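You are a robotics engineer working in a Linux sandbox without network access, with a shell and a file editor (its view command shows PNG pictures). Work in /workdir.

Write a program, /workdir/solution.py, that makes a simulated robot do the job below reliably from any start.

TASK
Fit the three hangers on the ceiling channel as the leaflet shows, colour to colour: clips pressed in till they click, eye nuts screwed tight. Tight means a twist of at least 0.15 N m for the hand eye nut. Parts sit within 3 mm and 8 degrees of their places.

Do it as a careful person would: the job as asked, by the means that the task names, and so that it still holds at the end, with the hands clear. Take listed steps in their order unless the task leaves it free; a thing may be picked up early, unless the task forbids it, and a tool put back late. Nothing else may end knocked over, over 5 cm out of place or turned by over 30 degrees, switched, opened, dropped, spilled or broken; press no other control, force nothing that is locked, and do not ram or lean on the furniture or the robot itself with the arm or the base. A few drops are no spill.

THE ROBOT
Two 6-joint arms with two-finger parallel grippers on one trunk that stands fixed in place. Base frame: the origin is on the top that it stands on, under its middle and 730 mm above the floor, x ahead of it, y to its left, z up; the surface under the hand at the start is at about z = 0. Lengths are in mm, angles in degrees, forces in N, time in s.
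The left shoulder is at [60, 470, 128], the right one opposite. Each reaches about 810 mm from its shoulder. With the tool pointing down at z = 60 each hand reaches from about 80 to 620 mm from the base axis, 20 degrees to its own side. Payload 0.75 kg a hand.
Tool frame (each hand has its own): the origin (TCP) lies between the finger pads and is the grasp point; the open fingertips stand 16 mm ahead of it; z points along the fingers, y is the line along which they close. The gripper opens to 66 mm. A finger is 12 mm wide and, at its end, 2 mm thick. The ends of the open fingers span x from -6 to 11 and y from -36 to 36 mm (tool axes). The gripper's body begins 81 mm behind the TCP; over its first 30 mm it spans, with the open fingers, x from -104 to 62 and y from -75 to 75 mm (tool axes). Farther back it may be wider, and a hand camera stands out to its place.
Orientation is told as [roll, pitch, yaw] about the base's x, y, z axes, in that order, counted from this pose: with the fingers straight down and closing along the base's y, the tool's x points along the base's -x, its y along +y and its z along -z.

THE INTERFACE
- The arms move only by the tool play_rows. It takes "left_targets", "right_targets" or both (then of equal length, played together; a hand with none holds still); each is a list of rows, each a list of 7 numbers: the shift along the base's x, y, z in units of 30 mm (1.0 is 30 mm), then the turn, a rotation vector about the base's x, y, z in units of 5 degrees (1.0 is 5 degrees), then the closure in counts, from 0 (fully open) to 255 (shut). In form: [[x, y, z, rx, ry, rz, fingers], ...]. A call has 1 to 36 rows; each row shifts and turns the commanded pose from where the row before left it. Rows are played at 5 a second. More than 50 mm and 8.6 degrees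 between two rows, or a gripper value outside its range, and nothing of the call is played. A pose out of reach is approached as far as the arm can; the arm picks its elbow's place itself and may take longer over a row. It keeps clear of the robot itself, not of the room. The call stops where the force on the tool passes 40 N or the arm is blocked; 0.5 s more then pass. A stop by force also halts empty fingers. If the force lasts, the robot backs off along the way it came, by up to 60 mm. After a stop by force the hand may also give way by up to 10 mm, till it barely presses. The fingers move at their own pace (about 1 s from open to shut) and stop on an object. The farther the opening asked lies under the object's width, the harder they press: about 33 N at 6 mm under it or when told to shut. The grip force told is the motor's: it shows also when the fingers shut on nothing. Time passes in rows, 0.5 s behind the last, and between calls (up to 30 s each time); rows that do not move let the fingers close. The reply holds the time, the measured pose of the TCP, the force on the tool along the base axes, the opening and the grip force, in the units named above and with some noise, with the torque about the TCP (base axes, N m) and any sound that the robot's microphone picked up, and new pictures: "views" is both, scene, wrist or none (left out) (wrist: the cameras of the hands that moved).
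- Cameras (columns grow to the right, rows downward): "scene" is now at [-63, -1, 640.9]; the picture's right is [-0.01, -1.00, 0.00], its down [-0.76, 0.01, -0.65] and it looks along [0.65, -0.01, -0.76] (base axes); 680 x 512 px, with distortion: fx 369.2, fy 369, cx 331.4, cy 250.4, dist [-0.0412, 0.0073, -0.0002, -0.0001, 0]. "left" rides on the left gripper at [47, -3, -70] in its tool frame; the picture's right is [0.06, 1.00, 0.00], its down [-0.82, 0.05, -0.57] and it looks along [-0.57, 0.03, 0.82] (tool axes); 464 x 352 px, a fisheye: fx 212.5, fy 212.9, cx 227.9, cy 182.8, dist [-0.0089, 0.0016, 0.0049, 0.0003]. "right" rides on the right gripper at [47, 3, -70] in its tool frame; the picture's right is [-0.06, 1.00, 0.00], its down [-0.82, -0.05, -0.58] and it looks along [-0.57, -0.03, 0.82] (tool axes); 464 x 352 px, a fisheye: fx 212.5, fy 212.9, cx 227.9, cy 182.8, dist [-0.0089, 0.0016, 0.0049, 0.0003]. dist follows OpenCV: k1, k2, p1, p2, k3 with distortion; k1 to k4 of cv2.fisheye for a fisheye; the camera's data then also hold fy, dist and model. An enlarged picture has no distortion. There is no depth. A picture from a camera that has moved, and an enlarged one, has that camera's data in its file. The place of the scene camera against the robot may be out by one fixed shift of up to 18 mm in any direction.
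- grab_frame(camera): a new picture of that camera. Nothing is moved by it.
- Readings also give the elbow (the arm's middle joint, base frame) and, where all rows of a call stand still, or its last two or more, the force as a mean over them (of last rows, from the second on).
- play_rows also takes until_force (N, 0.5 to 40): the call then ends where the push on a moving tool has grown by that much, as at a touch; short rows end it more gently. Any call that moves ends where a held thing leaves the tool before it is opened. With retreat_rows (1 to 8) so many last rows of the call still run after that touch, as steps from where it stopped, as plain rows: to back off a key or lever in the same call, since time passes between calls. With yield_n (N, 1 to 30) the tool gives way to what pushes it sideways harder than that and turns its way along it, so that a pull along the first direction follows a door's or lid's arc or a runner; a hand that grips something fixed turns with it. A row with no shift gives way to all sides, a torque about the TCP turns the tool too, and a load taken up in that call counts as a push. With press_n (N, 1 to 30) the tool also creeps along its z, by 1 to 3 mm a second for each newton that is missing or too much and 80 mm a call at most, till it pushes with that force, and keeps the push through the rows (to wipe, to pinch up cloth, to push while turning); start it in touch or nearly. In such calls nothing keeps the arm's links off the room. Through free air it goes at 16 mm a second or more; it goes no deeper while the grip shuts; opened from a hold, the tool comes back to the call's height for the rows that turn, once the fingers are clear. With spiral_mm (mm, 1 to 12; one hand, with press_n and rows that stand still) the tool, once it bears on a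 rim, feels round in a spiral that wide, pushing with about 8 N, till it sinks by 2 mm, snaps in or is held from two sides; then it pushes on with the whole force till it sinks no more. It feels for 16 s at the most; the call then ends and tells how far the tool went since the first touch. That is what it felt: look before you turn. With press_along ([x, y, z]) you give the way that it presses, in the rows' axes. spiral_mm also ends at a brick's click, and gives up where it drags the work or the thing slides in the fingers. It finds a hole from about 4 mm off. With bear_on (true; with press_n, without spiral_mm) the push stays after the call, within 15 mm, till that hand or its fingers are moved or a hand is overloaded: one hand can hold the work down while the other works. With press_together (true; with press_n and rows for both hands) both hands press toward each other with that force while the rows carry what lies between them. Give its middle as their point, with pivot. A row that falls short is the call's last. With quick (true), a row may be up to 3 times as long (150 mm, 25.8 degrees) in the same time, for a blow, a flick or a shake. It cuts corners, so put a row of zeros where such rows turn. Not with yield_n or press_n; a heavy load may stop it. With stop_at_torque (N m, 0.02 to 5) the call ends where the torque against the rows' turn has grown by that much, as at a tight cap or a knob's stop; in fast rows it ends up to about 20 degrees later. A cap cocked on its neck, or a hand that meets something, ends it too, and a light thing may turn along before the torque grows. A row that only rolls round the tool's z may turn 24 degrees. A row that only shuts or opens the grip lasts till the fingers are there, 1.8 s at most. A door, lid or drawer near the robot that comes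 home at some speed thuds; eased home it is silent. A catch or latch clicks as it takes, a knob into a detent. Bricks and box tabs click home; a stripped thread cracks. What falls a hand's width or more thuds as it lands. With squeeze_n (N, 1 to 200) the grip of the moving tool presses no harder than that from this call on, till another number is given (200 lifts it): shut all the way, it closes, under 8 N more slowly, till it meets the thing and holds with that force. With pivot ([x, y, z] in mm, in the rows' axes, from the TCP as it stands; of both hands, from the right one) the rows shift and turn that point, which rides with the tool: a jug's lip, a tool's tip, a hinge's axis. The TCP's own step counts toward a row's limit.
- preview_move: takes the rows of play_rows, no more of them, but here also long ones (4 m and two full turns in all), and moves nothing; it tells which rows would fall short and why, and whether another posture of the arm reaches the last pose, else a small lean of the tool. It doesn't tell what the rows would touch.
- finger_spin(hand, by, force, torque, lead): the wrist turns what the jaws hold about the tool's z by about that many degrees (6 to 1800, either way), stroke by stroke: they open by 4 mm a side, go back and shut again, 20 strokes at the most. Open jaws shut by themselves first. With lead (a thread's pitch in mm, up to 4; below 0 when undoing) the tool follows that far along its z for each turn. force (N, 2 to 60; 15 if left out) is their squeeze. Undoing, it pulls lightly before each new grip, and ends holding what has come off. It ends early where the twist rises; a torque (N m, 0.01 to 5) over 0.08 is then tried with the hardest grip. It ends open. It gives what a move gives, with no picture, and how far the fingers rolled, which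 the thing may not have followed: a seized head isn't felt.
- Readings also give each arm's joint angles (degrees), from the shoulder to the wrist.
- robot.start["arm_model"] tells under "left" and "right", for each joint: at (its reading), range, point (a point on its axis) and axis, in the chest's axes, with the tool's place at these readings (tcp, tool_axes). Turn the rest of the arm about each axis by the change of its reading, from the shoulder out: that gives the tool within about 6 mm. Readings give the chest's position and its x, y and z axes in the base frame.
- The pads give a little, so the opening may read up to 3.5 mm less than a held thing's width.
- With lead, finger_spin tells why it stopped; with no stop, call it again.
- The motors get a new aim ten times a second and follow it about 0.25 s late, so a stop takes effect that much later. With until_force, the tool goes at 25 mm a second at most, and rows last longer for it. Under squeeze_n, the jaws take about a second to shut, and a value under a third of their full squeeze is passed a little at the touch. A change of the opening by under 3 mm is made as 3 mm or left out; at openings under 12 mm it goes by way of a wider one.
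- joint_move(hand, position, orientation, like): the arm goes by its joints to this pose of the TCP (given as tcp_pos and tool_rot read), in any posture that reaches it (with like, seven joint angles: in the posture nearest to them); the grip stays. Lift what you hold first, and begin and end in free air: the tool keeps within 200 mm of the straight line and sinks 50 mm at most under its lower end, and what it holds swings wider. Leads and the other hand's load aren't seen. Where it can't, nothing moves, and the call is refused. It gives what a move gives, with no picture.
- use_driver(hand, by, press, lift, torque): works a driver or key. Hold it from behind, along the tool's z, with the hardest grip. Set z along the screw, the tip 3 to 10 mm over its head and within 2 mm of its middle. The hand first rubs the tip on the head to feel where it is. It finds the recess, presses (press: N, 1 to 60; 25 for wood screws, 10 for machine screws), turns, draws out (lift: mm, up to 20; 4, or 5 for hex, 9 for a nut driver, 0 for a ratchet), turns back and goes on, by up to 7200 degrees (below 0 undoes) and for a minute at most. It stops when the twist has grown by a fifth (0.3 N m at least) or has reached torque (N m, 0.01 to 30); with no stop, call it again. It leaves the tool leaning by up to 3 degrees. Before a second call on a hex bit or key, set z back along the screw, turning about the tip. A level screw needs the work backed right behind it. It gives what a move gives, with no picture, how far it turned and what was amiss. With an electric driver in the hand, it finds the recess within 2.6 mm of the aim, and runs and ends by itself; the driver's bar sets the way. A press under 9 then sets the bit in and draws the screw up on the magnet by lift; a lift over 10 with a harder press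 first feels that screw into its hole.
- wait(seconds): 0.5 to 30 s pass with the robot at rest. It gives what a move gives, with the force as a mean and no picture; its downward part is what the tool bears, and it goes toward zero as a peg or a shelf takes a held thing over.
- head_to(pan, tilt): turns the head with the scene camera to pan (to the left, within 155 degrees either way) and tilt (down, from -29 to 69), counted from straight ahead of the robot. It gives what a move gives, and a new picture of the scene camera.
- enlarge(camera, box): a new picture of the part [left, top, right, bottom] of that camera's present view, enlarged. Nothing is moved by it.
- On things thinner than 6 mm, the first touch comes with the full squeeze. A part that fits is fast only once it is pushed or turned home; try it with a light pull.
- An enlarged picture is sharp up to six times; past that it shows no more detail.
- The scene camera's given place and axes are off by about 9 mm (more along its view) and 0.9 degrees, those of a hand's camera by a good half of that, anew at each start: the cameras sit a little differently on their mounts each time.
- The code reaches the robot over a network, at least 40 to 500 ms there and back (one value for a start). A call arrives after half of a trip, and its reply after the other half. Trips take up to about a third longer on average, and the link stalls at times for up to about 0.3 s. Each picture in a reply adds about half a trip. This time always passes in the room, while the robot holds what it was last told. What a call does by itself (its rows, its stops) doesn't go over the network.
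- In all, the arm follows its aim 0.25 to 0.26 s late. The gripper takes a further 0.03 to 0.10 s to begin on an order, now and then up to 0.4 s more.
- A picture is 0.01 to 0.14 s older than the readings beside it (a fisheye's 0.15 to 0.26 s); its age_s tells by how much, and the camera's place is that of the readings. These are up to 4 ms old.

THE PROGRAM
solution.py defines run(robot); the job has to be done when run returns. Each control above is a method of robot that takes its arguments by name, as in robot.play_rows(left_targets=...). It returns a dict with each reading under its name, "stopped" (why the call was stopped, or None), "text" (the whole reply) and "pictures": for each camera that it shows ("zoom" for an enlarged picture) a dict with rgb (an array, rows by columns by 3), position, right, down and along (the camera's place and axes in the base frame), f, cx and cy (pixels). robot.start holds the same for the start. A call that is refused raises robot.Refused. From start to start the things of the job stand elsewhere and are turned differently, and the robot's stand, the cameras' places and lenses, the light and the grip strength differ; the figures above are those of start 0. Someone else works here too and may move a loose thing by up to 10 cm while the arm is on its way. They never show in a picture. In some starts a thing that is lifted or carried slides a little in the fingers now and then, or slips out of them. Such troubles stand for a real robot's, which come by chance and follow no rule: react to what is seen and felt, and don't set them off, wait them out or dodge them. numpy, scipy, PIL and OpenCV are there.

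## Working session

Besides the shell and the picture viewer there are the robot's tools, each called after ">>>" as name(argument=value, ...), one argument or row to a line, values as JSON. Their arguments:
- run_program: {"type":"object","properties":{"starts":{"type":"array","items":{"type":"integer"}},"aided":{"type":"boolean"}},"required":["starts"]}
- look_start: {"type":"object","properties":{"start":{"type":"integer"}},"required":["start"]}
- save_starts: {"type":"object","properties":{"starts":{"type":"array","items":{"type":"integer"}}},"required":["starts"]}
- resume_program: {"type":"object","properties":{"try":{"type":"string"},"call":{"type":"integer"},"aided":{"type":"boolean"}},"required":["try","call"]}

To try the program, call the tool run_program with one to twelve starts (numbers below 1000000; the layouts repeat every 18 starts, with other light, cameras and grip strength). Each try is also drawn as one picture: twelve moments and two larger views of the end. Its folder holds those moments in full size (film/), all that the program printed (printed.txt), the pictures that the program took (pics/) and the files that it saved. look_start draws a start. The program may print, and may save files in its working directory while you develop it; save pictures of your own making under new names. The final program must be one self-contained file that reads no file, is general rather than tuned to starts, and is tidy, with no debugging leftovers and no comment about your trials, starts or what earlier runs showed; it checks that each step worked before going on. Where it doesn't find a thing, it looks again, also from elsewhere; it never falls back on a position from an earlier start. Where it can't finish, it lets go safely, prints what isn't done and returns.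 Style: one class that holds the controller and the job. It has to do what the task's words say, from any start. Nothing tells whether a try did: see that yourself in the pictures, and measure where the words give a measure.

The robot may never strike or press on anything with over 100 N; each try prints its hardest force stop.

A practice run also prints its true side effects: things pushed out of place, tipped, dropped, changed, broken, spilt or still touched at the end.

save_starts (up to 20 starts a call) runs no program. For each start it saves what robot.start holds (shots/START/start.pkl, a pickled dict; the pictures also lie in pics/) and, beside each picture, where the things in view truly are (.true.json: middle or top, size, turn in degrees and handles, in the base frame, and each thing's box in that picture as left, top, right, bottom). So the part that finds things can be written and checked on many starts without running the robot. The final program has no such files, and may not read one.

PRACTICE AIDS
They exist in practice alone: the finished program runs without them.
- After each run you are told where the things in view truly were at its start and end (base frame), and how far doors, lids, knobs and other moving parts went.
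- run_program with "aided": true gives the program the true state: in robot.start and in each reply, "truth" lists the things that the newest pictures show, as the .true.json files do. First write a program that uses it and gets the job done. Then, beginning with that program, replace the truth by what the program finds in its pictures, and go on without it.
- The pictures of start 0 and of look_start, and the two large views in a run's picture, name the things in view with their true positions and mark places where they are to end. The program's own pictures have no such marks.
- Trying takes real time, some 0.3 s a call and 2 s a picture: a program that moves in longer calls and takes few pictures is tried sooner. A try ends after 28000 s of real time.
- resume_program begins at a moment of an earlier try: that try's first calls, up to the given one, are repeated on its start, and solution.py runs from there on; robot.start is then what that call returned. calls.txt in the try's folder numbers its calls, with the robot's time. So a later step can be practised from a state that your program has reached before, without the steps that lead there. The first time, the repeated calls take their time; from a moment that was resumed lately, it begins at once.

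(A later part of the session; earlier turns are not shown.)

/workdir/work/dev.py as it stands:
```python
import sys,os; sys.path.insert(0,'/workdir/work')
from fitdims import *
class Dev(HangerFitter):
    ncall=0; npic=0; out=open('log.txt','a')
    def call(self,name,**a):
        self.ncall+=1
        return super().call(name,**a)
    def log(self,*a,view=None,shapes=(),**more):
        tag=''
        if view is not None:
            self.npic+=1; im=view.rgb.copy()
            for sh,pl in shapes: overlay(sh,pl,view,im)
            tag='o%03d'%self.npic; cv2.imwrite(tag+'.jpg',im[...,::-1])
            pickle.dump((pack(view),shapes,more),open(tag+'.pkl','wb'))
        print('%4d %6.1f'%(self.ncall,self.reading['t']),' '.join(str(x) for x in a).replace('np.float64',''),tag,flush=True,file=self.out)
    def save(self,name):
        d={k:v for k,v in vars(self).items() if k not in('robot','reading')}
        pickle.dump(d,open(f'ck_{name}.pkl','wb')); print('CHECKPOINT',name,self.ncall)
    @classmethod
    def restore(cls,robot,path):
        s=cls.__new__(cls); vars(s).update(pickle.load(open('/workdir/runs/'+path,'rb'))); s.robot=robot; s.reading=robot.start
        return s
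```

```bash
cd /workdir; cat src/a_geom.py src/c_shapes.py
```

```text
"""Fits three acoustic hangers (clip, rubber damper, eye nut) on a ceiling channel."""
from functools import lru_cache
from itertools import islice, product
from types import SimpleNamespace as Record

import cv2
import numpy as np
from scipy.optimize import least_squares
from scipy.spatial.transform import Rotation

# Lengths are in mm and angles in degrees. A pose is a 4 x 4 matrix in the base frame.
EX, EY, EZ = np.eye(3)
DOWN = np.diag([-1.0, 1.0, -1.0])
HANDS = ("right", "left")


# ---------------------------------------------------------------- poses

def turn(axis, angle=1.0):
    return cv2.Rodrigues(np.radians(np.asarray(axis, float) * angle))[0]


def turn_vector(matrix):
    return np.degrees(Rotation.from_matrix(matrix).as_rotvec())


def pose(rotation=np.eye(3), position=(0, 0, 0)):
    result = np.eye(4)
    result[:3, :3], result[:3, 3] = rotation, position
    return result


def inverse(a):
    return pose(a[:3, :3].T, -a[:3, :3].T @ a[:3, 3])


def carry(a, points):
    return np.asarray(points, float) @ a[:3, :3].T + a[:3, 3]


def shifted(a, shift):
    return pose(a[:3, :3], a[:3, 3] + shift)


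def nudged(a, step):
    """The pose shifted by step[:3] and turned about its own origin by step[3:]."""
    return pose(turn(step[3:]) @ a[:3, :3], a[:3, 3] + step[:3])


def gap(a, b):
    """The step that nudges a to b."""
    return np.r_[b[:3, 3] - a[:3, 3], turn_vector(b[:3, :3] @ a[:3, :3].T)]


def norm(v):
    return np.linalg.norm(v, axis=-1)


def unit(v):
    return v / (norm(v)[..., None] + 1e-12)


def angle_between(a, b):
    return np.degrees(np.arccos(np.clip(unit(a) @ unit(b), -1, 1)))


def swing(a, b):
    """The shortest rotation that takes direction a to direction b."""
    return turn(unit(np.cross(a, b)), angle_between(a, b))


def heading(v):
    return np.degrees(np.arctan2(v[1], v[0]))


def wrap(angle, period=360.0):
    return (angle + period / 2) % period - period / 2


def pointing_down(position, yaw=0.0):
    return pose(turn(EZ, yaw) @ DOWN, position)


# ---------------------------------------------------------------- the arms

SHOULDER = {"left": np.array([60.0, 470.0, 128.0]), "right": np.array([60.0, -470.0, 128.0])}
AXES = np.array([EZ, EY, EY, EZ, EY, EZ])
LINKS = np.array([[0, 0, 0], [59.55, 0, 300], [0, 0, 200], [0, 0, 100], [0, 0, 104.7], [0, 0, 95]], float)
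JOINT_LOW = np.array([-170, -100, 20, -165, 12, -171])
JOINT_HIGH = np.array([170, 67, 172, 165, 122, 171])
LINK_MASSES = ((1, (0, 0, 200), 0.8), (2, (0, 0, 100), 0.33), (3, (0, 0, 80), 0.41),
               (4, (0, 0, 60), 0.12), (5, (-15, 0, -20), 0.7))


def link_poses(hand, joints):
    """The poses of the six links and of the tool."""
    rotation, position, poses = np.eye(3), SHOULDER[hand], []
    for axis, link, angle in zip(AXES, LINKS, joints):
        rotation = rotation @ turn(axis, angle)
        poses.append(pose(rotation, position))
        position = position + rotation @ link
    return poses + [pose(rotation, position)]


def forward(hand, joints):
    return link_poses(hand, joints)[-1]


def backward(hand, tool):
    """The joint angles for a tool pose (elbow up, wrist bent forward), or None out of reach."""
    wrist = tool[:3, 3] - (LINKS[4, 2] + LINKS[5, 2]) * tool[:3, 2] - SHOULDER[hand]
    upper, lower = norm(LINKS[1]), LINKS[2, 2] + LINKS[3, 2]
    crook = np.arctan2(LINKS[1, 0], LINKS[1, 2])
    cosine = (wrist @ wrist - upper ** 2 - lower ** 2) / (2 * upper * lower)
    if abs(cosine) > 1:
        return None
    bend = np.arccos(cosine)
    lift = np.arctan2(norm(wrist[:2]), wrist[2]) - np.arctan2(lower * np.sin(bend), upper + lower * cosine)
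    arm = np.degrees([np.arctan2(wrist[1], wrist[0]), lift - crook, bend + crook])
    m = (turn(EZ, arm[0]) @ turn(EY, arm[1] + arm[2])).T @ tool[:3, :3]
    return np.r_[arm, np.degrees([np.arctan2(m[1, 2], m[0, 2]), np.arccos(np.clip(m[2, 2], -1, 1)),
                                  np.arctan2(m[2, 1], -m[2, 0])])]


def gravity_torques(hand, joints):
    links, torques = link_poses(hand, joints), np.zeros(6)
    for link, centre, mass in LINK_MASSES:
        at = carry(links[link], centre)
        for i in range(link + 1):
            arm, axis = at - links[i][:3, 3], links[i][:3, :3] @ AXES[i]
            torques[i] += (axis[1] * arm[0] - axis[0] * arm[1]) * mass * 9.81e-3
    return torques


# ---------------------------------------------------------------- pictures

def make_view(picture):
    u, _, vt = np.linalg.svd(np.array([picture["right"], picture["down"], picture["along"]]).T)
    told = pose(u @ vt, picture["position"])
    rgb = np.ascontiguousarray(picture["rgb"])
    return Record(rgb=rgb, told=told, pose=told, size=np.array(rgb.shape[1::-1]), model=picture.get("model"),
                  focal=np.array([picture["f"], picture.get("fy", picture["f"])]),
                  centre=np.array([picture["cx"], picture["cy"]]), dist=picture.get("dist"),
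                  smooth=cv2.GaussianBlur(rgb.astype(np.float32), (0, 0), 0.9), hidden=None)


def project(view, points):
    local = (np.asarray(points, float) - view.pose[:3, 3]) @ view.pose[:3, :3]
    flat, depth, k = local[..., :2], local[..., 2:], view.dist
    if view.model == "fisheye":
        radius = norm(flat)[..., None] + 1e-9
        angle = np.arctan2(radius, depth)
        flat = flat / radius * angle * np.polyval([k[3], k[2], k[1], k[0], 1], angle ** 2)
    else:
        flat = flat / np.maximum(depth, 1e-3)
        if view.model:
            flat = flat * np.polyval([k[1], k[0], 1], norm(flat)[..., None] ** 2)
    return flat * view.focal + view.centre


def on_plane(view, pixels, height):
    """Where the rays through pixels of an enlarged picture meet a level plane."""
    flat = (np.asarray(pixels, float) - view.centre) / view.focal
    rays = np.concatenate([flat, np.ones_like(flat[..., :1])], -1) @ view.pose[:3, :3].T
    return view.pose[:3, 3] + rays * (height - view.pose[2, 3]) / rays[..., 2:]


def border_distance(view, pixels):
    return np.minimum(pixels, view.size - 1 - pixels).min(-1)


def sample(image, pixels):
    pixels = np.clip(pixels, -1e4, 1e4).astype(np.float32)
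    if pixels.ndim == 2:
        return sample(image, pixels[None])[0]
    return cv2.remap(image, pixels[..., 0], pixels[..., 1], cv2.INTER_LINEAR, borderMode=cv2.BORDER_REPLICATE)


def grid(xs, ys, height):
    x, y = np.meshgrid(xs, ys, indexing="ij")
    return np.stack([x, y, np.full(x.shape, float(height))], -1)


def mosaic(views, points):
    """The colours that the views show at a grid of points, and which of them they show."""
    colours, best = np.zeros(points.shape[:2] + (3,), np.float32), np.zeros(points.shape[:2])
    for view in views:
        pixels = project(view, points)
        inside = border_distance(view, pixels)
        colours[inside > best] = sample(view.smooth, pixels)[inside > best]
        best = np.maximum(best, inside)
    return colours, best > 1


def blur(image, sigma):
    return cv2.GaussianBlur(image.astype(np.float32), (0, 0), sigma)


def grow(mask, radius):
    disc = cv2.getStructuringElement(cv2.MORPH_ELLIPSE, (2 * radius + 1, 2 * radius + 1))
    return cv2.dilate(mask.astype(np.uint8), disc) > 0


def grain(colours, valid, fine, coarse):
    """The surface's texture, free of its lighting."""
    light = np.log(colours.mean(-1) + 6) * valid
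    fine, coarse = (blur(light, s) / (blur(valid, s) + 1e-4) for s in (fine, coarse))
    return ((fine - coarse) * valid).astype(np.float32)


def peak_offset(before, at, after):
    return np.clip(0.5 * (before - after) / (before - 2 * at + after - 1e-9), -0.5, 0.5)


# ---------------------------------------------------------------- shapes, and fitting them to pictures

def circle(count):
    angles = np.arange(count) * 2 * np.pi / count
    return np.c_[np.cos(angles), np.sin(angles), np.zeros(count)]


CORNERS = np.array(list(np.ndindex(2, 2, 2))) * 2.0 - 1


# A shape is a list of solids. A solid's pieces are the corners of the convex bodies that make it up.

def rod(radius, low, high, paint="metal", bore=0.0, floor=-np.inf):
    pieces = np.vstack([circle(16) * radius + EZ * z for z in (low, high)])[None]
    return Record(form="rod", radius=radius, low=low, high=high, paint=paint, bore=bore, floor=floor, pieces=pieces)


def block(low, high, paint="metal"):
    middle, half = np.add(low, high) / 2, np.abs(np.subtract(high, low)) / 2
    return Record(form="block", middle=middle, half=half, paint=paint, pieces=(middle + CORNERS * half)[None])


def ring(radius, wire, height):
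    cuts = np.array([EZ * height + out * radius + wire * np.array([out, -out, EY, -EY])
                     for out in circle(12)[:, [0, 2, 1]]])
    pieces = np.concatenate([cuts, np.roll(cuts, 1, 0)], 1)
    return Record(form="ring", radius=radius, wire=wire, height=height, paint="metal", pieces=pieces)


def corners_of(shape):
    return np.vstack([solid.pieces.reshape(-1, 3) for solid in shape])


def middle_of(shape):
    corners = corners_of(shape)
    return (corners.min(0) + corners.max(0)) / 2


def distance_to(shape, points):
    """How far points in a shape's frame lie outside it; negative inside."""
    x, y, z = np.moveaxis(points, -1, 0)
    off_axis, nearest = np.hypot(x, y), np.inf
    for solid in shape:
        if solid.form == "block":
            beyond = np.abs(points - solid.middle) - solid.half
            distance = norm(np.maximum(beyond, 0)) + np.minimum(beyond.max(-1), 0)
        elif solid.form == "ring":
            distance = np.hypot(np.hypot(x, z - solid.height) - solid.radius, y) - solid.wire
        else:
            distance = np.maximum(off_axis - solid.radius, np.maximum(solid.low - z, z - solid.high))
            if solid.bore:
                distance = np.maximum(distance, np.minimum(solid.bore - off_axis, z - solid.floor))
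        nearest = np.minimum(nearest, distance)
    return nearest


def edges_of(solid, eye):
    """Points on the edges and outlines of a solid as seen from an eye, and the edges' directions."""
    def straight(a, b):
        count = int(min(norm(b - a) / 1.5, 30)) + 1
        return a + (b - a) * ((np.arange(count) + 1.0) / (count + 1))[:, None], np.tile(unit(b - a), (count, 1))

    if solid.form == "block":
        corners = solid.pieces[0]
        return [straight(corners[i], corners[i | bit]) for i in range(8) for bit in (1, 2, 4) if not i & bit]
    if solid.form == "ring":
        out = circle(40)[:, [0, 2, 1]]
        middles, along = out * solid.radius + EZ * solid.height, np.cross(EY, out)
        return [(middles + side * solid.wire * unit(np.cross(along, middles - eye)), along) for side in (-1, 1)]
    rims = [(solid.radius, solid.low), (solid.radius, solid.high)] + [(solid.bore, solid.high)] * bool(solid.bore)
    edges = [(circle(int(12 + 3 * r)) * r + EZ * z, np.cross(EZ, circle(int(12 + 3 * r)))) for r, z in rims]
    spread = np.degrees(np.arccos(min(solid.radius / (norm(eye[:2]) + 1e-6), 1)))
    for side in (-1, 1):
        foot = turn(EZ, heading(eye) + side * spread) @ EX * solid.radius
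        edges.append(straight(foot + EZ * solid.low, foot + EZ * solid.high))
    return edges


def visible_edges(shape, place, view, screens=()):
    """The points of a shape's edges that show in a view, in its own frame, with their directions and solids."""
    eye = carry(inverse(place), view.pose[:3, 3])
    edges = [(p, t, np.full(len(p), i)) for i, solid in enumerate(shape) for p, t in edges_of(solid, eye)]
    points, along, solids = (np.concatenate(column) for column in zip(*edges))
    pixels = project(view, carry(place, points))
    shows = (border_distance(view, pixels) > 3) & (np.abs((unit(points - eye) * along).sum(1)) < 0.93)
    if view.hidden is not None:
        shows &= sample(view.hidden, pixels) == 0
    points, along, solids = points[shows], along[shows], solids[shows]
    rays = points[:, None] + unit(eye - points)[:, None] * np.r_[0.5, 1:8, 8:62:2][:, None]
    shows = distance_to(shape, rays).min(1, initial=1) > -0.15
    for other, other_place in screens:
        shows &= distance_to(other, carry(inverse(other_place) @ place, rays)).min(1, initial=1) > 0.3
    return points[shows], along[shows], solids[shows]


def find_edges(view, points, along, reach):
    """The picture's edges within reach (mm) of points: their pixels, normals and strengths, and pixels per mm."""
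    pixels = project(view, points)
    tangent = unit(project(view, points + 0.5 * along) - pixels)
    normal, scale = tangent[:, ::-1] * [-1, 1], view.focal[0] / np.median(norm(points - view.pose[:3, 3]))
    step = max(0.5, reach * scale / 14)
    offsets = np.arange(-1, 1.001, 1 / np.ceil(reach * scale / step + 2)) * (reach * scale + 2 * step)
    line = pixels[:, None] + normal[:, None] * offsets[:, None]
    profile = np.mean([sample(view.smooth, line + k * max(step, 1) * tangent[:, None]) for k in (-1.5, 0, 1.5)], 0)
    slope = np.gradient(np.log(profile + 12), axis=1)
    shade = slope.mean(-1, keepdims=True)
    strength = np.sqrt(shade[..., 0] ** 2 + 6 * norm(slope - shade) ** 2)
    peaks = (strength[:, 1:-1] >= strength[:, :-2]) & (strength[:, 1:-1] > strength[:, 2:])
    liking = np.minimum(strength[:, 1:-1], 0.12) * peaks / (1 + (offsets[1:-1] / (0.6 * reach * scale)) ** 2)
    row, i = np.arange(len(points)), liking.argmax(1) + 1
    at = offsets[i] + (offsets[1] - offsets[0]) * peak_offset(*(strength[row, i + k] for k in (-1, 0, 1)))
    return pixels + normal * at[:, None], normal, np.where(liking.max(1) > 0, strength[row, i], 0), scale


def fit_edges(shape, place, looks, spread, reaches, screens=()):
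    """Fits a shape to views. Spread is how far its place is trusted: along, then about the base axes.

    Gives the place, and the share of the shape's edges that lie on edges of the pictures."""
    centre = carry(place, middle_of(shape))
    step, share = np.zeros(6), 0.0

    def moved(trial):
        return nudged(pose(position=centre), trial) @ shifted(place, -centre)

    for reach in reaches:
        at, found = moved(step), []
        for view in looks:
            points, along, _ = visible_edges(shape, at, view, screens)
            if len(points) > 8:
                pixels, normals, strength, scale = find_edges(view, carry(at, points), along @ at[:3, :3].T, reach)
                blur_px = max(reach * scale / 4, 0.5)
                found.append((view, points, pixels, normals, np.minimum(strength / 0.04, 1), blur_px, scale))
        if not found:
            return place, 0.0

        def misses(trial):
            return [((project(view, carry(moved(trial), points)) - pixels) * normals).sum(1)
                    for view, points, pixels, normals, *_ in found]

        def misfit(trial):
            soft = [0.4 * weight * np.sign(miss) * np.sqrt(np.log1p((miss / blur_px) ** 2))
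                    for miss, (*_, weight, blur_px, _) in zip(misses(trial), found)]
            return np.concatenate(soft + [trial / spread])

        step = least_squares(misfit, step, x_scale=np.minimum(spread, 1), max_nfev=8, ftol=1e-3).x
        share = np.mean([np.mean((np.abs(miss) < max(0.35 * scale, 0.7)) * weight)
                         for miss, (*_, weight, _, scale) in zip(misses(step), found)])
    return moved(step), share


def silhouette(shape, place, view):
    """A picture of a shape: 1 where it is metal and 2 where it is coloured."""
    picture, eye = np.zeros(view.size[::-1], np.uint8), carry(inverse(place), view.pose[:3, 3])
    for solid in sorted(shape, key=lambda s: -abs(eye[2] - s.pieces[..., 2].mean())):
        for pixels in project(view, carry(place, solid.pieces)):
            hull = cv2.convexHull((np.clip(pixels, -3000, 3000) * 8).astype(np.int32))
            cv2.fillConvexPoly(picture, hull, 1 if solid.paint == "metal" else 2, shift=3)
    return picture
```

```bash
cd /workdir; cat src/d_parts.py src/d_room.py
```

```text
# ---------------------------------------------------------------- the parts, and finding them

# A part's z is its axis, from its foot up. A seat's x runs along the channel, from the board under the mark's middle.
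SHAPES = {
    "clip": [block((-19.75, -16.8, 0.2), (19.75, 16.8, 18.7)), rod(19.35, 18.7, 32.7, "colour", 15.7, 22),
             rod(3.05, 22, 56.7), rod(2.1, 56.7, 57.7)],
    "damper": [rod(15, 2.5, 9.6, "colour"), rod(15, 16.4, 23.5, "colour"), rod(13.7, 0, 26, "colour", 3.6)],
    "nut": [rod(12, 0, 3.1), rod(7, 3.1, 20.9), rod(3.05, 20.9, 51), ring(11.9, 3, 65)]}
SEAT = [block((-12, -12, 1.1), (12, 12, 1.2), "colour")] + [solid for s in (-1, 1) for solid in (
    block((s * 21.25, -8, 1.2), (s * 22.75, 8, 4.2)), block((-45, s * 17.8, 17), (45, s * 22.5, 18)),
    block((-45, s * 21, 0), (45, s * 22.5, 17)))]
COLOURS = ("green", "blue", "red")
STACK = {"clip": 1.2, "damper": 22.0, "nut": 48.0}  # the height of a fitted clip over its seat, and of the others over it
ENTRY = {"clip": 17.0, "damper": 35.7, "nut": 9.7}  # how high over its place a part first meets the hanger
GRIP_HEIGHT = {"clip": 24, "damper": 29, "nut": 67}
# How a part can rest: its tilt, its roll about its axis, the height of its middle, and the turn that repeats its look.
RESTS = {"clip": ((0, 0, 29, 180), (81, 90, 21, 360), (90, 0, 20, 360)),
         "damper": ((0, 0, 13, 15), (90, 0, 15, 180)),
         "nut": ((0, 0, 40, 180), (97, 90, 7, 360))}


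def hanger_shape(count):
    """A clip, with its damper if count is 2."""
    damper = [rod(s.radius, s.low + STACK["damper"], s.high + STACK["damper"], s.paint, s.bore) for s in SHAPES["damper"]]
    return SHAPES["clip"] + damper * (count > 1)


def resting(kind, rest, yaw, middle):
    rotation = turn(EZ, yaw) @ turn(EY, rest[0]) @ turn(EZ, rest[1])
    return pose(rotation, middle - rotation @ middle_of(SHAPES[kind]))


def tilt_of(place):
    return angle_between(place[:3, 2], EZ)


def paint_evidence(colours):
    """For each paint, from -1 to 1, how surely each pixel shows it."""
    r, g, b = np.moveaxis(np.log(colours + 6), -1, 0)
    leads = {"green": 2 * g - r - b - 0.5, "blue": b - r - 0.3, "red": np.minimum(r + b - 2 * g - 0.35, r - b - 0.5),
             "cloth": np.minimum(r - b - 0.95, 0.3 - np.abs(r + b - 2 * g))}
    return {paint: np.clip(lead / 0.15, -1, 1) for paint, lead in leads.items()}


def edge_field(image, full):
    """Each edge as a vector of twice its angle, of length 1 from a slope of full on."""
    dy, dx = np.gradient(image, axis=(0, 1))
    field = np.stack([(dx * dx - dy * dy).sum(-1), (2 * dx * dy).sum(-1)], -1)
    size = norm(field)[..., None] + 1e-9
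    return field / size * np.minimum(np.sqrt(size) / full, 1)


def evidence_in(view, screens):
    """What a close-up shows of the paints, of metal and of edges, but for the known things that screen it."""
    evidence, light = paint_evidence(view.smooth), np.log(view.smooth + 12)
    around = np.log(cv2.medianBlur(view.smooth.astype(np.uint8), 61) + 12.0)
    r, g, b = np.moveaxis(light - around, -1, 0)
    grey = np.clip((b - r) / 0.05 - 1 + np.clip(g / 0.2, 0, 1.5), -1, 1)
    evidence["metal"] = np.minimum(grey, -np.max(list(evidence.values()), 0))
    evidence["edges"] = blur(edge_field(light, 0.12), 0.8)
    for image in evidence.values():
        image[~view.seen] = 0
    for shape, place, colour in screens:
        covered = grow(silhouette(shape, place, view), 2)
        for paint in {"metal", "edges", colour or "metal"}:
            evidence[paint][covered] = 0
    return evidence


def close_up(views, target, half=75):
    """A picture made from views with one eye, that looks at a target with one pixel to the millimetre."""
    eye = views[0].pose[:3, 3]
    aimed = pose(swing(views[0].pose[:3, 2], target - eye) @ views[0].pose[:3, :3], eye)
    distance, span = norm(target - eye), np.arange(-half, half + 1)
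    view = Record(pose=aimed, size=np.array([len(span)] * 2), model=None, dist=None, hidden=None,
                  focal=np.array([distance] * 2), centre=np.array([half, half], float))
    points = carry(aimed, grid(span, span, distance).swapaxes(0, 1))
    view.smooth, view.seen = mosaic(views, points)
    for each in views:
        if each.hidden is not None:
            pixels = project(each, points)
            view.seen &= (sample(each.hidden, pixels) == 0) | (border_distance(each, pixels) < 0)
    view.seen = ~grow(~view.seen, 2)
    return view


def best_rests(view, evidence, kind, colour, board, reach):
    """For each way that a part can rest, the place near the middle of a close-up that explains it best."""
    maps = np.dstack([evidence[colour or "metal"], evidence["metal"], evidence["edges"]]).astype(np.float32)
    maps = cv2.copyMakeBorder(maps, *[reach] * 4, cv2.BORDER_CONSTANT)
    parts = []
    for rest in RESTS[kind]:
        height = ground(board, carry(view.pose, EZ * view.focal[0])) + rest[2]
        best = Record(kind=kind, colour=colour, on=None, share=-1)
        for yaw in np.arange(0, rest[3], 6 if kind == "nut" else 12):
            picture = silhouette(SHAPES[kind], resting(kind, rest, yaw, on_plane(view, view.centre, height)), view)
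            x, y, w, h = cv2.boundingRect(grow(picture, 3).astype(np.uint8))
            picture = picture[y:y + h, x:x + w]
            rim = grow(picture, 3) & ~grow(picture, 1)
            masks = np.dstack([picture == 2, picture == 1]).astype(float)
            outline = edge_field(blur(masks, 0.8), 0.45)
            model = np.dstack([masks[..., 0] - rim * bool(colour), 0.4 * masks[..., 1] - 0.4 * rim, 2.5 * outline])
            scores = cv2.matchTemplate(maps[y:y + h + 2 * reach, x:x + w + 2 * reach], model.astype(np.float32),
                                       cv2.TM_CCORR) / np.abs(model).sum()
            if scores.max() > best.share:
                pixel = np.array(np.unravel_index(scores.argmax(), scores.shape))[::-1] - reach + view.centre
                middle = on_plane(view, pixel, ground(board, on_plane(view, pixel, height)) + rest[2])
                best.share, best.place = scores.max(), resting(kind, rest, yaw, middle)
        parts.append(best)
    return parts


def refit(views, part, reaches):
    """Fits a resting part to the views' edges. Only a near camera can tell its height."""
    near = norm(views[0].pose[:3, 3] - part.place[:3, 3]) < 300
    lean = 0.7 if tilt_of(part.place) < 3 else 4
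    spread = np.array([5, 5, 4 if near else 0.3, lean, lean, 10])
    part.place, edges = fit_edges(SHAPES[part.kind], part.place, views, spread, reaches + (0.8, 0.5) * bool(near))
    return edges


def best_part(views, view, kind, colour, board, screens, known=None):
    """The part's likeliest place near the middle of a close-up, fitted to the views' edges, and how well it fits."""
    evidence = evidence_in(view, screens)
    parts = best_rests(view, evidence, kind, colour, board, 30)
    most = max(part.share for part in parts)
    if known is not None:
        parts.append(Record(kind=kind, colour=colour, on=None, share=most, place=known))
    for part in parts:
        part.fit = part.edges = 0.0
        if part.share > max(most - 0.1, 0.2):
            edges = part.edges = refit(views, part, (3.5, 2, 1.2))
            painted = evidence[colour][silhouette(SHAPES[kind], part.place, view) == 2].mean() if colour else 1
            part.fit = (edges + part.share) / 2 * np.clip(painted + 0.3, 0, 1)
    return max(parts, key=lambda part: part.fit)


def likeliest(shape, paint, places, view, count):
    """Of many places for a shape, some unlike ones at which it follows a picture's edges and its paint's border best."""
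    points, along, _ = visible_edges(shape, places[0], Record(**{**vars(view), "hidden": None}))
    scale = view.focal[0] / norm(carry(places[0], middle_of(shape)) - view.pose[:3, 3])
    field = blur(edge_field(np.log(view.smooth + 12), 0.04) * (view.hidden == 0)[..., None], 0.7 * scale)

    def edges_at(place):
        pixels = project(view, carry(place, points))
        return pixels, unit(project(view, carry(place, points + 0.5 * along)) - pixels)[:, ::-1] * [-1, 1]

    def across(image, pixels, normals):
        return sample(image, pixels + 1.5 * scale * normals) - sample(image, pixels - 1.5 * scale * normals)

    def score(place):
        pixels, normals = edges_at(place)
        x, y = normals.T
        total = (sample(field, pixels) * np.c_[x * x - y * y, 2 * x * y]).sum(1) + border * across(paint, pixels, normals)
        return np.sum(total * (border_distance(view, pixels) > 0))

    border, best = across(np.float32(silhouette(shape, places[0], view) == 2), *edges_at(places[0])), []
    for place in sorted(places, key=score, reverse=True):
        if len(best) < count and all(norm(carry(place, points) - carry(other, points)).max() > 3.5 for other in best):
            best.append(place)
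    return best


def find_grip(shape, colour, grip, view):
    """How a part sits between the fingers, where it may have slid or swung, and how well that fits; in the tool's frame."""
    paint = np.float32(paint_evidence(view.smooth)[colour] / 2 + 0.5 if colour else 0 * view.hidden)

    def fitted_from(place):
        place, share = fit_edges(shape, place, [view], np.array([2, 0.4, 2, 0.7, 2.5, 0.7]), (3, 2, 1.2, 0.8, 0.5))
        if colour:
            drawn = silhouette(shape, place, view)
            inside, rim = (mask & (view.hidden == 0) for mask in (drawn == 2, grow(drawn, 12) & ~grow(drawn, 3)))
            share *= min(paint[inside].sum() / (inside.sum() + 1) - paint[rim].sum() / (rim.sum() + 1) + 0.1, 1)
        return place, share

    stayed = fitted_from(grip)
    if stayed[1] > 0.75:
        return stayed
    slides = product(range(-12, 13, 2), range(-8, 23, 3), range(-35, 36, 5))
    places = [grip] + [pose(turn(EY, swung), (x, 0, z)) @ grip for x, z, swung in slides]
    slid = max(map(fitted_from, likeliest(shape, paint, places, view, 8)), key=lambda found: found[1])
    return slid if slid[1] > stayed[1] + 0.08 else stayed


def blobs(mask, points, least):
    """Points spread over the larger patches of a mask."""
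    _, labels, stats, _ = cv2.connectedComponentsWithStats(mask.astype(np.uint8))
    seeds = []
    for label in np.nonzero(stats[1:, 4] >= least)[0] + 1:
        patch = points[labels == label]
        while len(patch) >= least:
            seeds.append(patch[norm(patch - patch[norm(patch - patch.mean(0)).argmax()]) < 85].mean(0))
            patch = patch[norm(patch - seeds[-1]) > 48]
    return seeds


def overview_of(views, board, screens):
    """The evidence over the whole place of work, and where each of its pixels lies at a part's height."""
    eye, ahead = views[0].pose[:3, 3], np.mean([on_plane(view, view.size / 2, 28) for view in views], 0)
    overview = close_up(views, ahead, int(0.8 * norm(ahead - eye)))
    at = on_plane(overview, grid(*[np.arange(overview.size[0])] * 2, 0).swapaxes(0, 1)[..., :2], 28)
    overview.seen &= ((at - eye) @ overview.pose[:3, 2] > 0) & (norm(at - eye) < 2.2 * eye[2])
    x, y, _ = np.moveaxis(carry(inverse(board), at), -1, 0)
    overview.seen &= (beyond_board(board, at) < 220) & ((x < 185) | (np.abs(y) > 240)) & (y > -510)
    return overview, evidence_in(overview, screens), at


def find_parts(views, board, wanted, screens):
    """The loose parts that the scene camera's views show; wanted lists their kinds and colours."""
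    _, evidence, at = overview_of(views, board, screens)
    evidence["metal"] = np.minimum(blur(evidence["metal"], 1), 3 * blur(norm(evidence["edges"]), 3) - 1)
    trials = [Record(kind=kind, colour=colour, view=close_up(views, seed), part=None)
              for kind, colour in dict.fromkeys(wanted)
              for seed in blobs(evidence[colour or "metal"] > 0.2, at, 120 if colour else 200)]
    parts, wanted, screens = [], list(wanted), list(screens)
    for colours in (COLOURS, (None,)):
        while True:
            left = [trial for trial in trials if (trial.kind, trial.colour) in wanted and trial.colour in colours]
            for trial in left:
                trial.part = trial.part or best_part(views, trial.view, trial.kind, trial.colour, board, screens)
            part = max((trial.part for trial in left), key=lambda p: p.fit, default=None)
            if part is None or part.fit < 0.32:
                break
            parts.append(part)
            middle = carry(part.place, middle_of(SHAPES[part.kind]))
            part.views = [max(views, key=lambda view: border_distance(view, project(view, middle)))]
            wanted.remove((part.kind, part.colour))
            screens.append((SHAPES[part.kind], part.place, part.colour))
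            for trial in left:
                if norm(trial.part.place[:3, 3] - part.place[:3, 3]) < 80 and trial.colour == part.colour:
                    trial.part = None
    return parts


def find_seats(views, board):
    """The seat in the channel at each coloured mark that shows."""
    points = carry(board, grid(CHANNEL_X + np.arange(-6, 12), np.arange(-175, 175), BOARD_TOP + 1.2))
    evidence, seats = paint_evidence(mosaic(views, points)[0]), {}
    for colour in COLOURS:
        share = np.clip(evidence[colour], 0, 1).mean(0)
        score = np.convolve(share, np.r_[[-1] * 6, [1] * 25, [-1] * 6] / 25, "same")
        if score.max() > 0.4:
            middle = carry(board, (CHANNEL_X, np.convolve(score, np.ones(5), "same").argmax() - 175, BOARD_TOP))
            seats[colour] = pose(board[:3, :3] @ turn(EZ, 90), middle)
    return seats


def find_leaflet(view, board):
    """The pose of the foot of the leaflet that leans back behind the board; it is less yellow than the table."""
    foot = board @ pose(turn(EY, 19), (BOARD_HALF[0] + 2, 0, 0))
    colours = np.log(mosaic([view], carry(foot, grid(np.arange(30, 90), np.arange(-340, 341), 0)[..., ::-1]))[0] + 6)
    yellow = np.median(colours @ [0, 1.3, -1], 0)
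    score = np.convolve(yellow, np.r_[[1] * 20, [-1] * 20, [0] * 371, [-1] * 20, [1] * 20], "valid")
    return foot @ pose(position=(score.argmax() - len(score) // 2) * EY)


def find_cloth(views, board, screens):
    """Blocks that cover the cloth beside the board."""
    _, evidence, at = overview_of(views, board, screens)
    cloth = cv2.erode((evidence["cloth"] > 0).astype(np.uint8), np.ones((7, 7))) > 0
    cells = np.unique(np.round(at[cloth & (beyond_board(board, at) > 0)][:, :2] / 30), axis=0) * 30
    return [[block((x - 15, y - 15, 0), (x + 15, y + 15, 40))] for x, y in cells]


# ---------------------------------------------------------------- keeping clear of things

FULL_OPENING = 66.0
FINGER = ((16, 3, 2), (2, 7, 10), (-36, 12, 36), (-75, 17, 36))  # at each z: half its width, and its thickness
GRIPPER = [block((-24, -75, -111), (24, 75, -72)), block((-112, -25, -138), (-60, 25, -92)),
           block((-60, -20, -125), (24, 20, -95)), block((24, -9, -100), (60, 9, -62)),
           block((-25, -25, -225), (25, 25, -111))]
TABLE = [block((-2000, -2000, -100), (2000, 2000, 0))]
ARM_FOOT, MAST = [rod(105, 0, 25), rod(75, 0, 170)], [rod(60, 0, 700)]
LEAFLET = [block((0, -215, 0), (200, 215, 290))]
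# These are given in the board's frame.
BOARD = [block(np.r_[-BOARD_HALF, 0], np.r_[BOARD_HALF, BOARD_TOP])]
CHANNEL = [block((CHANNEL_X + side * x0, y0, BOARD_TOP), (CHANNEL_X + side * x1, y1, top)) for side in (-1, 1)
           for x0, x1, y0, y1, top in ((17.8, 22.5, -180, 180, 33), (0, 22.5, -180, 180, 16.2), (0, 22.5, 180, 191, 30),
                                       (0, 22.5, -191, -180, 30), (22.5, 32, -165, -135, 27), (22.5, 32, -15, 15, 27),
                                       (22.5, 32, 135, 165, 27))]
PEGS = [block((x - 2.5, y - 2.5, 15), (x + 2.5, y + 2.5, 27)) for x, y in ((51, -242), (-8.5, -332.5), (-79, -252))]


def finger_pieces(opening):
    return [np.array([(x * half, side * (opening / 2 + y * thick), z) for x in (-1, 1) for y in (0, 1) for z, half, thick in cuts])
            for side in (-1, 1) for cuts in zip(FINGER, FINGER[1:])]


def skin(piece, spacing):
    """Points over the faces of a piece with eight corners."""
    corners = piece.reshape(2, 2, 2, 3)
    shares = [np.linspace(0, 1, int(norm(np.diff(corners, axis=i)).max() / spacing) + 2) for i in range(3)]
    points = np.einsum("ia,jb,kc,abcd->ijkd", *[np.c_[1 - share, share] for share in shares], corners)
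    inner = np.zeros(points.shape[:3], bool)
    inner[1:-1, 1:-1, 1:-1] = True
    return points[~inner]


@lru_cache(maxsize=None)
def hand_points(opening):
    """Points over the gripper, and the room that each of them needs."""
    points = np.vstack([skin(piece, 5 if piece[:, 2].min() > -40 else 10) for piece in finger_pieces(opening)]
                       + [skin(solid.pieces[0], 14) for solid in GRIPPER])
    return points, np.clip(0.06 * (16 - points[:, 2]), 0, 8)


def finger_mask(view, tool, opening):
    mask = np.zeros(view.size[::-1], np.uint8)
    for piece in finger_pieces(opening):
        pixels = np.clip(project(view, carry(tool, skin(piece, 10))), -5000, 5000)
        cv2.fillConvexPoly(mask, cv2.convexHull(pixels.astype(np.int32)), 255)
    return grow(mask, int(view.focal[0] / 60)).astype(np.uint8)


def arm_points(hand, joints, opening):
    """Points over the gripper and along the forearm, and the room that each of them needs."""
    links, (points, needs) = link_poses(hand, joints), hand_points(int(opening))
    forearm = np.linspace(links[2][:3, 3], links[4][:3, 3], 8)
    return np.vstack([carry(links[-1], points), forearm]), np.r_[needs, [45] * len(forearm)]


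def obstacle(shape, place=np.eye(4), room=2.0):
    corners = carry(place, corners_of(shape))
    return Record(shape=shape, into=inverse(place), room=room, low=corners.min(0), high=corners.max(0))


def clearance(obstacles, points, needs=0.0, most=30.0):
    """By how much points keep farther from the obstacles than they need."""
    needs, least = np.broadcast_to(needs, len(points)), most
    low, high = (points - needs[:, None]).min(0), (points + needs[:, None]).max(0)
    for each in obstacles:
        reach = max(least, 0) + each.room
        if (each.low < high + reach).all() and (each.high > low - reach).all():
            near = (np.maximum(each.low - points, points - each.high).max(1) < needs + reach).nonzero()[0]
            if len(near):
                distances = distance_to(each.shape, carry(each.into, points[near])) - needs[near]
                least = min(least, distances.min() - each.room)
    return least


def joint_margin(joints):
    return -np.inf if joints is None else np.minimum(joints - JOINT_LOW, JOINT_HIGH - joints).min()


def backed(tool, distance):
    return shifted(tool, -distance * tool[:3, 2])


def raised(hand, joints, height, pull):
    """The joint angles with the wrist lifted and drawn in, and the tool turned as little as may be."""
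    tool = shifted(forward(hand, joints), height * EZ)
    for drawn in range(pull, 400, 10):
        found = backward(hand, shifted(tool, turn(EZ, joints[0]) @ EX * -drawn))
        if found is not None and found[2] > min(JOINT_LOW[2] + 8, joints[2] - 0.1):
            if np.abs(found - joints)[[3, 5]].max() > 25:
                found[3:] = joints[3:]
            return np.clip(found, JOINT_LOW, JOINT_HIGH)
    return joints


# ---------------------------------------------------------------- ways to hold the parts

def hold(spin, lean, height, depth, width, gap, flip=0, cost=0.0):
    """A grasp in a part's frame. The jaws close across its axis, and the tool leans on it about that line.

    The tool's z crosses the axis at the height, by depth ahead of the TCP. The fingers come in with a gap a side."""
    rotation = turn(EZ, spin) @ turn(EY, -lean) @ DOWN @ turn(EZ, flip)
    return Record(tool=pose(rotation, height * EZ - depth * rotation[:, 2]), width=width, opening=width + 2 * gap,
                  cost=cost + 0.4 * max(9 - gap, 0))


def fitting_holds(part):
    """The grasps from above in which a standing part can be fitted."""
    if tilt_of(part.place) > 12:
        return []
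    if part.kind == "clip":
        return [hold(spin, 0, 18, 6, 40, gap) for gap in (9, 5) for spin in (90, 270)]
    if part.kind == "damper":
        return [hold(spin, 0, 20, 9, 30, gap) for gap in (10, 5) for spin in range(0, 360, 20)]
    return [hold(spin, 0, 65, 2, 6, 12) for spin in (0, 180)]


def moving_holds(part):
    """The grasps in which a part can be stood up or carried elsewhere. Of each list of values the first is the best."""
    standing, level = tilt_of(part.place) < 30, heading(-part.place[2, :3])
    if part.kind == "nut" and standing:
        spins, leans, heights, depths = (0, 180), (0, 25), (65,), (2,)
    elif part.kind == "nut":
        spins, leans, heights, depths = (level,), (62, 56, 68, 50, 80, 97, 112), (37, 42, 31, 26), (7, 9, 10.5, 11.5, 12.5)
    elif standing:
        spins, leans, heights, depths = range(0, 360, 90 if part.kind == "clip" else 30), (0, 20, 40), (18,), (6,)
    else:
        spins = (90 * round(level / 90),) if part.kind == "clip" else (level,)
        leans, heights, depths = (45, 52, 38, 60, 70, 81, 96, 110), (15,), (6, 12, 17)
    holds = []
    for spin, flip, gap in product(spins, (0, 180), (10, 5)):
        width = {"clip": 40 if spin % 180 else 38, "damper": 30, "nut": 6}[part.kind]
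        for values in product(*map(enumerate, (leans, heights, depths))):
            ranks, (lean, height, depth) = zip(*values)
            holds.append(hold(spin, lean, height, depth, width, gap, flip, 0.6 * sum(ranks)))
    return holds


def stands_up(grasp):
    """Whether the gripper keeps off the ground when the part in this grasp stands."""
    points, needs = hand_points(int(grasp.opening))
    return (carry(grasp.tool, points)[:, 2] - needs).min() > 1


def places_on(kind, rotation, spots):
    """The places, with their costs, of a part that is turned so, in any heading, and stands with its middle over a spot."""
    lowest, middle = (corners_of(SHAPES[kind]) @ rotation.T)[:, 2].min(), rotation @ middle_of(SHAPES[kind])
    return [(cost, pose(turn(EZ, yaw), spot) @ pose(rotation, -np.r_[middle[:2], lowest]))
            for cost, spot in spots for yaw in range(0, 360, 30)]


def centre_of(part):
    return carry(part.place, middle_of(SHAPES[part.kind]))
```

```bash
cd /workdir; cat src/b_board.py; cat work/ov.py work/fitdims.py | head -80
```

```text
# ---------------------------------------------------------------- the board and its texture

BOARD_HALF, BOARD_TOP, CHANNEL_X = np.array([162.5, 420.0]), 15.0, -70.0


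def woodiness(colours):
    """High on the light, yellow table and low on the brown board."""
    r, g, b = np.moveaxis(np.log(colours + 4), -1, 0)
    return g + 0.5 * (2 * g - r - b)


def board_outline():
    """Points round the board, in its own frame, and the way out of it at each."""
    t = np.linspace(-0.95, 0.95, 60)
    one, zero = np.ones_like(t), np.zeros_like(t)
    rim = np.vstack([np.c_[one, t, zero], np.c_[-one, t, zero], np.c_[t, one, zero], np.c_[t, -one, zero]])
    outward = np.trunc(rim)
    points = rim * np.r_[BOARD_HALF, 0]
    points[outward[:, 0] >= 0, 2] = BOARD_TOP
    return points, outward


def find_board(views):
    """The rough pose of the board, and how clearly its outline shows."""
    cell = 3.0
    xs, ys = np.arange(0, 750, cell), np.arange(-800, 800, cell)
    colours, seen = mosaic(views, grid(xs, ys, BOARD_TOP))
    slopes = [np.clip(g, -0.03, 0.03) * ~grow(~seen, 4) for g in np.gradient(blur(woodiness(colours), 2))]
    points, outward = board_outline()
    best = (None, -np.inf)
    for yaw in np.arange(-24, 24.1, 1.5):
        for scale in (0.96, 1.0, 1.04):
            at = np.round((points @ turn(EZ, yaw).T)[:, :2] * scale / cell).astype(int)
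            low, total = at.min(0), 0
            for slope, weight in zip(slopes, turn(EZ, yaw) @ outward.T):
                kernel = np.zeros(at.max(0) - low + 1, np.float32)
                kernel[tuple((at - low).T)] = weight / (0.03 * len(at))
                total = total + cv2.matchTemplate(slope.astype(np.float32), kernel, cv2.TM_CCORR)
            i, j = np.unravel_index(total.argmax(), total.shape)
            if total[i, j] > best[1]:
                best = (pose(turn(EZ, yaw), (xs[i - low[0]], ys[j - low[1]], 0)), total[i, j])
    return best


def camera_from_board(views, board):
    """Corrects the pose that the views share by the board's known size; gives the share of its outline that fits."""
    points, outward = board_outline()
    clear = (outward[:, 0] < 1) | (np.abs(points[:, 1]) > 240)
    points, outward = points[clear], outward[clear]
    points, along = carry(board, points), np.cross(EZ, outward) @ board[:3, :3].T
    start, step, found = views[0].pose, np.zeros(6), []

    def misfit(trial):
        for each in views:
            each.pose = nudged(start, trial)
        return np.concatenate([((project(v, p) - px) * n).sum(1) for v, p, px, n in found])

    for reach in (36, 24, 16, 10, 6, 4, 3):
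        found.clear()
        for view in views:
            use = border_distance(view, project(view, points)) > reach + 4
            if not use.any():
                continue
            px = project(view, points[use])
            tangent = unit(project(view, points[use] + along[use]) - px)
            normal, offsets = tangent[:, ::-1] * [-1, 1], np.arange(-reach, reach + 0.1, 0.5)
            line = px[:, None] + normal[:, None] * offsets[:, None]
            profile = np.mean([sample(view.smooth, line + k * tangent[:, None]) for k in (-4, -2, 0, 2, 4)], 0)
            shade = (profile / (profile.mean(1, keepdims=True) + 4)) @ [-1, 3.6, -2]
            rise = np.gradient(cv2.GaussianBlur(shade, (25, 1), min(reach / 3, 4), sigmaY=0.01), axis=1)
            row, i = np.arange(len(px)), rise[:, 1:-1].argmax(1) + 1
            at = offsets[i] + 0.5 * peak_offset(rise[row, i - 1], rise[row, i], rise[row, i + 1])
            found.append((view, points[use], px + normal * at[:, None], normal))
        step = least_squares(misfit, step, loss="cauchy", f_scale=reach / 6, x_scale=[10, 10, 10, 1, 1, 1]).x
        errors = misfit(step)
    return np.mean(np.abs(errors) < 1.5)


def beyond_board(board, points):
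    """How far points lie outside the board's outline; negative over the board."""
    return (np.abs(carry(inverse(board), points)[..., :2]) - BOARD_HALF).max(-1)


def ground(board, points):
    return np.where(beyond_board(board, points) < 0, BOARD_TOP, 0.0)


def make_map(views, board):
    """The texture of board and table, millimetre by millimetre."""
    points = carry(board, grid(np.arange(-330, 330), np.arange(-560, 640), 0))
    points[..., 2] = ground(board, points)
    colours, seen = mosaic(views, points)
    x, y, _ = np.moveaxis(carry(inverse(board), points), -1, 0)
    outside = beyond_board(board, points)
    flat = (outside < -3) | (outside > 18)
    flat &= ~((np.abs(x + 65) < 42) & (np.abs(y) < 200)) & ~((x > 158) & (np.abs(y) < 270))
    return Record(points=points, valid=seen & flat, grain=grain(colours, seen & flat, 1.2, 6))


def match_texture(chart, view, stride, half, reach):
    """Patches of a hand camera's picture that are found again in the map: their places and pixels."""
    points, valid = chart.points[::stride, ::stride], chart.valid[::stride, ::stride]
    rays = view.pose[:3, 3] - points
    steep = rays[..., 2] > 0.38 * norm(rays)
    if not steep.any():
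        return np.zeros((0, 3)), np.zeros((0, 2))
    rows, cols = np.nonzero(steep)
    part = np.s_[max(rows.min() - reach, 0):rows.max() + reach, max(cols.min() - reach, 0):cols.max() + reach]
    points, pixels = points[part], project(view, points[part])
    valid = valid[part] & steep[part] & (border_distance(view, pixels) > 1) & (norm(pixels - view.centre) < 228)
    valid &= sample(view.hidden, pixels) == 0
    seen = grain(sample(view.smooth if stride > 1 else view.rgb, pixels), valid, 1.2 / stride ** 0.5, 6 / stride)
    known = (blur(chart.grain, 0.65 * stride) if stride > 1 else chart.grain)[::stride, ::stride][part]
    known = cv2.copyMakeBorder(known, reach, reach, reach, reach, cv2.BORDER_CONSTANT)
    whole = cv2.erode(valid.astype(np.uint8), np.ones((2 * half + 1,) * 2, np.uint8), borderValue=0)
    spacing = half if whole.sum() > 150 * half ** 2 else half // 2
    places, found = [], []
    for i, j in np.argwhere(whole[::spacing, ::spacing]) * spacing:
        window = known[i - half:i + half + 2 * reach + 1, j - half:j + half + 2 * reach + 1]
        score = cv2.matchTemplate(window, seen[i - half:i + half + 1, j - half:j + half + 1], cv2.TM_CCOEFF_NORMED)
        p, q = np.unravel_index(score.argmax(), score.shape)
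        if score[p, q] > 0.5 and 0 < p < 2 * reach and 0 < q < 2 * reach:
            di = p - reach + peak_offset(*score[p - 1:p + 2, q])
            dj = q - reach + peak_offset(*score[p, q - 1:q + 2])
            places.append(points[i, j] + di * unit((points[1, 0] - points[0, 0]) * [1, 1, 0]) * stride
                          + dj * unit((points[0, 1] - points[0, 0]) * [1, 1, 0]) * stride)
            found.append(pixels[i, j])
    return np.reshape(places, (-1, 3)), np.reshape(found, (-1, 2))


def locate_camera(chart, view, lost):
    """Corrects a hand camera's pose by the texture; gives the pose's covariance, or None if it isn't found."""
    start = view.pose
    stages = ((2, 14, 32, (24, 10, 4, 2)), (2, 12, 8, (4, 2))) if lost else ()
    for stride, half, reach, scales in stages + ((1, 14, 7, (2, 0.7)), (1, 14, 3, (0.4,))):
        places, pixels = match_texture(chart, view, stride, half, reach)
        if len(places) < 15:
            view.pose = start
            return None
        before, step = view.pose, np.zeros(6)

        def misfit(trial):
            view.pose = nudged(before, trial)
            return np.r_[(project(view, places) - pixels).ravel(), trial / [30, 30, 30, 8, 8, 8]]

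        for scale in scales:
            solved = least_squares(misfit, step, loss="cauchy", f_scale=scale, x_scale=[3, 3, 3, 1, 1, 1])
            step = solved.x
        errors = norm(misfit(step)[:-6].reshape(-1, 2))
    if np.sum(errors < 1) < max(15, 0.55 * len(errors)):
        view.pose = start
        return None
    return np.linalg.inv(solved.jac.T @ solved.jac) * (2 * np.median(errors)) ** 2


# ---------------------------------------------------------------- the arms' true poses

# Spreads of: the shoulder's place, the joints' zeros, their sag per N m, the camera's place and turn on its mount.
ERROR_SPREAD = np.array([20, 20, 2] + [2.0] * 6 + [0.01, 0.03, 0.1, 0.3, 0.3, 0.05] + [4, 4, 6] + [0.6] * 3)
SIGHTING_NOISE = np.diag(np.array([0.25] * 3 + [0.07] * 3) ** 2)


def true_tool(hand, errors, joints, torques=None):
    torques = gravity_torques(hand, joints) if torques is None else torques
    return shifted(forward(hand, joints + errors[3:9] + errors[9:15] * torques), errors[:3])


def true_mount(mount, errors):
    return mount @ nudged(np.eye(4), errors[15:])


def joints_for(hand, errors, tool):
    """The joint readings at which the tool truly has this pose, or None out of reach."""
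    joints = backward(hand, shifted(tool, -errors[:3]))
    if joints is None:
        return None
    joints = joints - errors[3:9]
    return joints - errors[9:15] * gravity_torques(hand, joints)


def fit_errors(hand, mount, sightings, errors):
    """The arm's errors that explain best where its camera was seen to be."""
    def misfit(trial):
        camera = true_mount(mount, trial)
        gaps = [s.weight @ gap(true_tool(hand, trial, s.joints, s.torques) @ camera, s.camera) for s in sightings]
        return np.concatenate(gaps + [trial / ERROR_SPREAD])

    return least_squares(misfit, errors, loss="soft_l1", f_scale=2, x_scale=ERROR_SPREAD, max_nfev=12, ftol=1e-4).x
import sys,glob,cv2,numpy as np
d=sys.argv[1]; fs=[f'/workdir/runs/{d}/o{int(i):03d}.jpg' for i in sys.argv[2:]] or sorted(glob.glob(f'/workdir/runs/{d}/o*.jpg'))
ims=[]
for f in fs:
    im=cv2.imread(f); n=464 if len(fs)<=6 else 380 if len(fs)<=12 else 260
    im=cv2.resize(im,(n,n),interpolation=cv2.INTER_AREA); cv2.putText(im,f[-7:-4],(4,16),0,.55,(0,0,255),2); ims.append(im)
c=min(len(ims),3 if len(ims)<=6 else 4 if len(ims)<=12 else 6)
while len(ims)%c: ims.append(0*ims[0])
cv2.imwrite('/workdir/work/a.png',np.vstack([np.hstack(ims[i:i+c]) for i in range(0,len(ims),c)]))
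import sys; sys.path.insert(0,'/workdir/work'); from lib import *
def overlay(shape,place,v,im=None,screens=(),col=(255,255,0)):
    im=v.rgb.copy() if im is None else im
    p,_,_=visible_edges(shape,place,v,screens)
    for x in project(v,carry(place,p)): cv2.circle(im,(int(round(x[0]*8)),int(round(x[1]*8))),6,col,-1,cv2.LINE_AA,3)
    return im
def fitdims(make,dims,items,free=None,reaches=(4,3,2,1.2,0.8,0.6,0.5),cam=True):
    """items: list of (place, [views]); fits dims, places and small camera corrections"""
    dims=np.array(dims,float); places=[p for p,_ in items]; d0=dims.copy()
    VV=[v for _,vs in items for v in vs]; base=[v.pose for v in VV]; camx=np.zeros((len(VV),6))
    for it,reach in enumerate(reaches):
        obs=[]
        for k,(_,vs) in enumerate(items):
            for v in vs:
                sh=make(dims); eye=carry(inverse(places[k]),v.pose[:3,3])
                allp=np.concatenate([p for s in sh for p,t in edges_of(s,eye)])
                p,t,_=visible_edges(sh,places[k],v)
                idx=np.array([np.abs(allp-q).sum(1).argmin() for q in p])
                px,n,st,sc=find_edges(v,carry(places[k],p),t@places[k][:3,:3].T,reach)
                J=[]
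                for j in range(len(dims)):
                    for eps in (1e-5,-1e-5):
                        d=dims.copy(); d[j]+=eps
                        a2=np.concatenate([p2 for s in make(d) for p2,t2 in edges_of(s,eye)])
                        if len(a2)==len(allp): break
                    J.append((a2[idx]-p)/eps if len(a2)==len(allp) else 0*p)
                obs.append((k,[i for i,w in enumerate(VV) if w is v][0],p,np.array(J),px,n,np.minimum(st/0.04,1)/sc))
        nd=len(dims); npl=len(places)
        def res(x):
            out=[]
            for k,vi,p,J,px,n,w in obs:
                v=VV[vi]; v.pose=nudged(base[vi],x[nd+6*npl+6*vi:][:6])
                q=carry(nudged(places[k],x[nd+6*k:nd+6*k+6]),p+np.tensordot(x[:nd],J,1))
                e=((project(v,q)-px)*n).sum(1)*w; out.append(np.sign(e)*np.sqrt(np.log1p((e*4/reach)**2))*reach/4)
            sig=(0.02 if it<2 else 3)*(np.ones(nd) if free is None else np.array(free)+1e-4)
            return np.concatenate(out+[(dims+x[:nd]-d0)/sig*0.3,(x[nd+6*npl:].reshape(-1,6)/([.6,.6,.4,.25,.25,.15] if cam else 1e-3)).ravel()*0.3])
        x=least_squares(res,np.r_[np.zeros(nd+6*npl),camx.ravel()],max_nfev=25).x
        r=res(x); dims=dims+x[:nd]; places=[nudged(p,x[nd+6*k:nd+6*k+6]) for k,p in enumerate(places)]; camx=x[nd+6*npl:].reshape(-1,6)
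    print('dims',dims,'med',np.median(np.abs(r))); print(camx)
    for p in places: print('place',p[:3,3],'axis',p[:3,2],'x',p[:3,0])
    return dims,places
def data():
    D=pickle.load(open('/workdir/runs/007_start0/data.pkl','rb')); V={}
    for n,v,*_ in D['views']: V.setdefault(n,[]).append(unpack(v))
    return D,V
def show(ims,cols,out='/workdir/work/a.png'):
    ims=list(ims)
    while len(ims)%cols: ims.append(np.zeros_like(ims[0]))
    cv2.imwrite(out,np.vstack([np.hstack(ims[i:i+cols]) for i in range(0,len(ims),cols)])[...,::-1])
```

```bash
cd /workdir; cat > solution.py <<'E'
import sys; sys.path.insert(0,'/workdir/work')
from dev import *
def run(robot):
    Dev(robot).run()
E
cat > work/lg.sh <<'E'
#!/bin/bash
# usage: lg.sh RUN [extra exclude]
grep -v "travel\|sight\| press \| hop ${2:+\|$2}" /workdir/runs/$1*/log.txt | sed 's/  */ /g;s/\[ /[/g' | cut -c1-${W:-170}
E
chmod +x work/lg.sh; python3 -c "
import sys; sys.path.insert(0,'work'); import lib"; ls runs | tail -3
```

```text
025_start1
025_start2
026_start1
```

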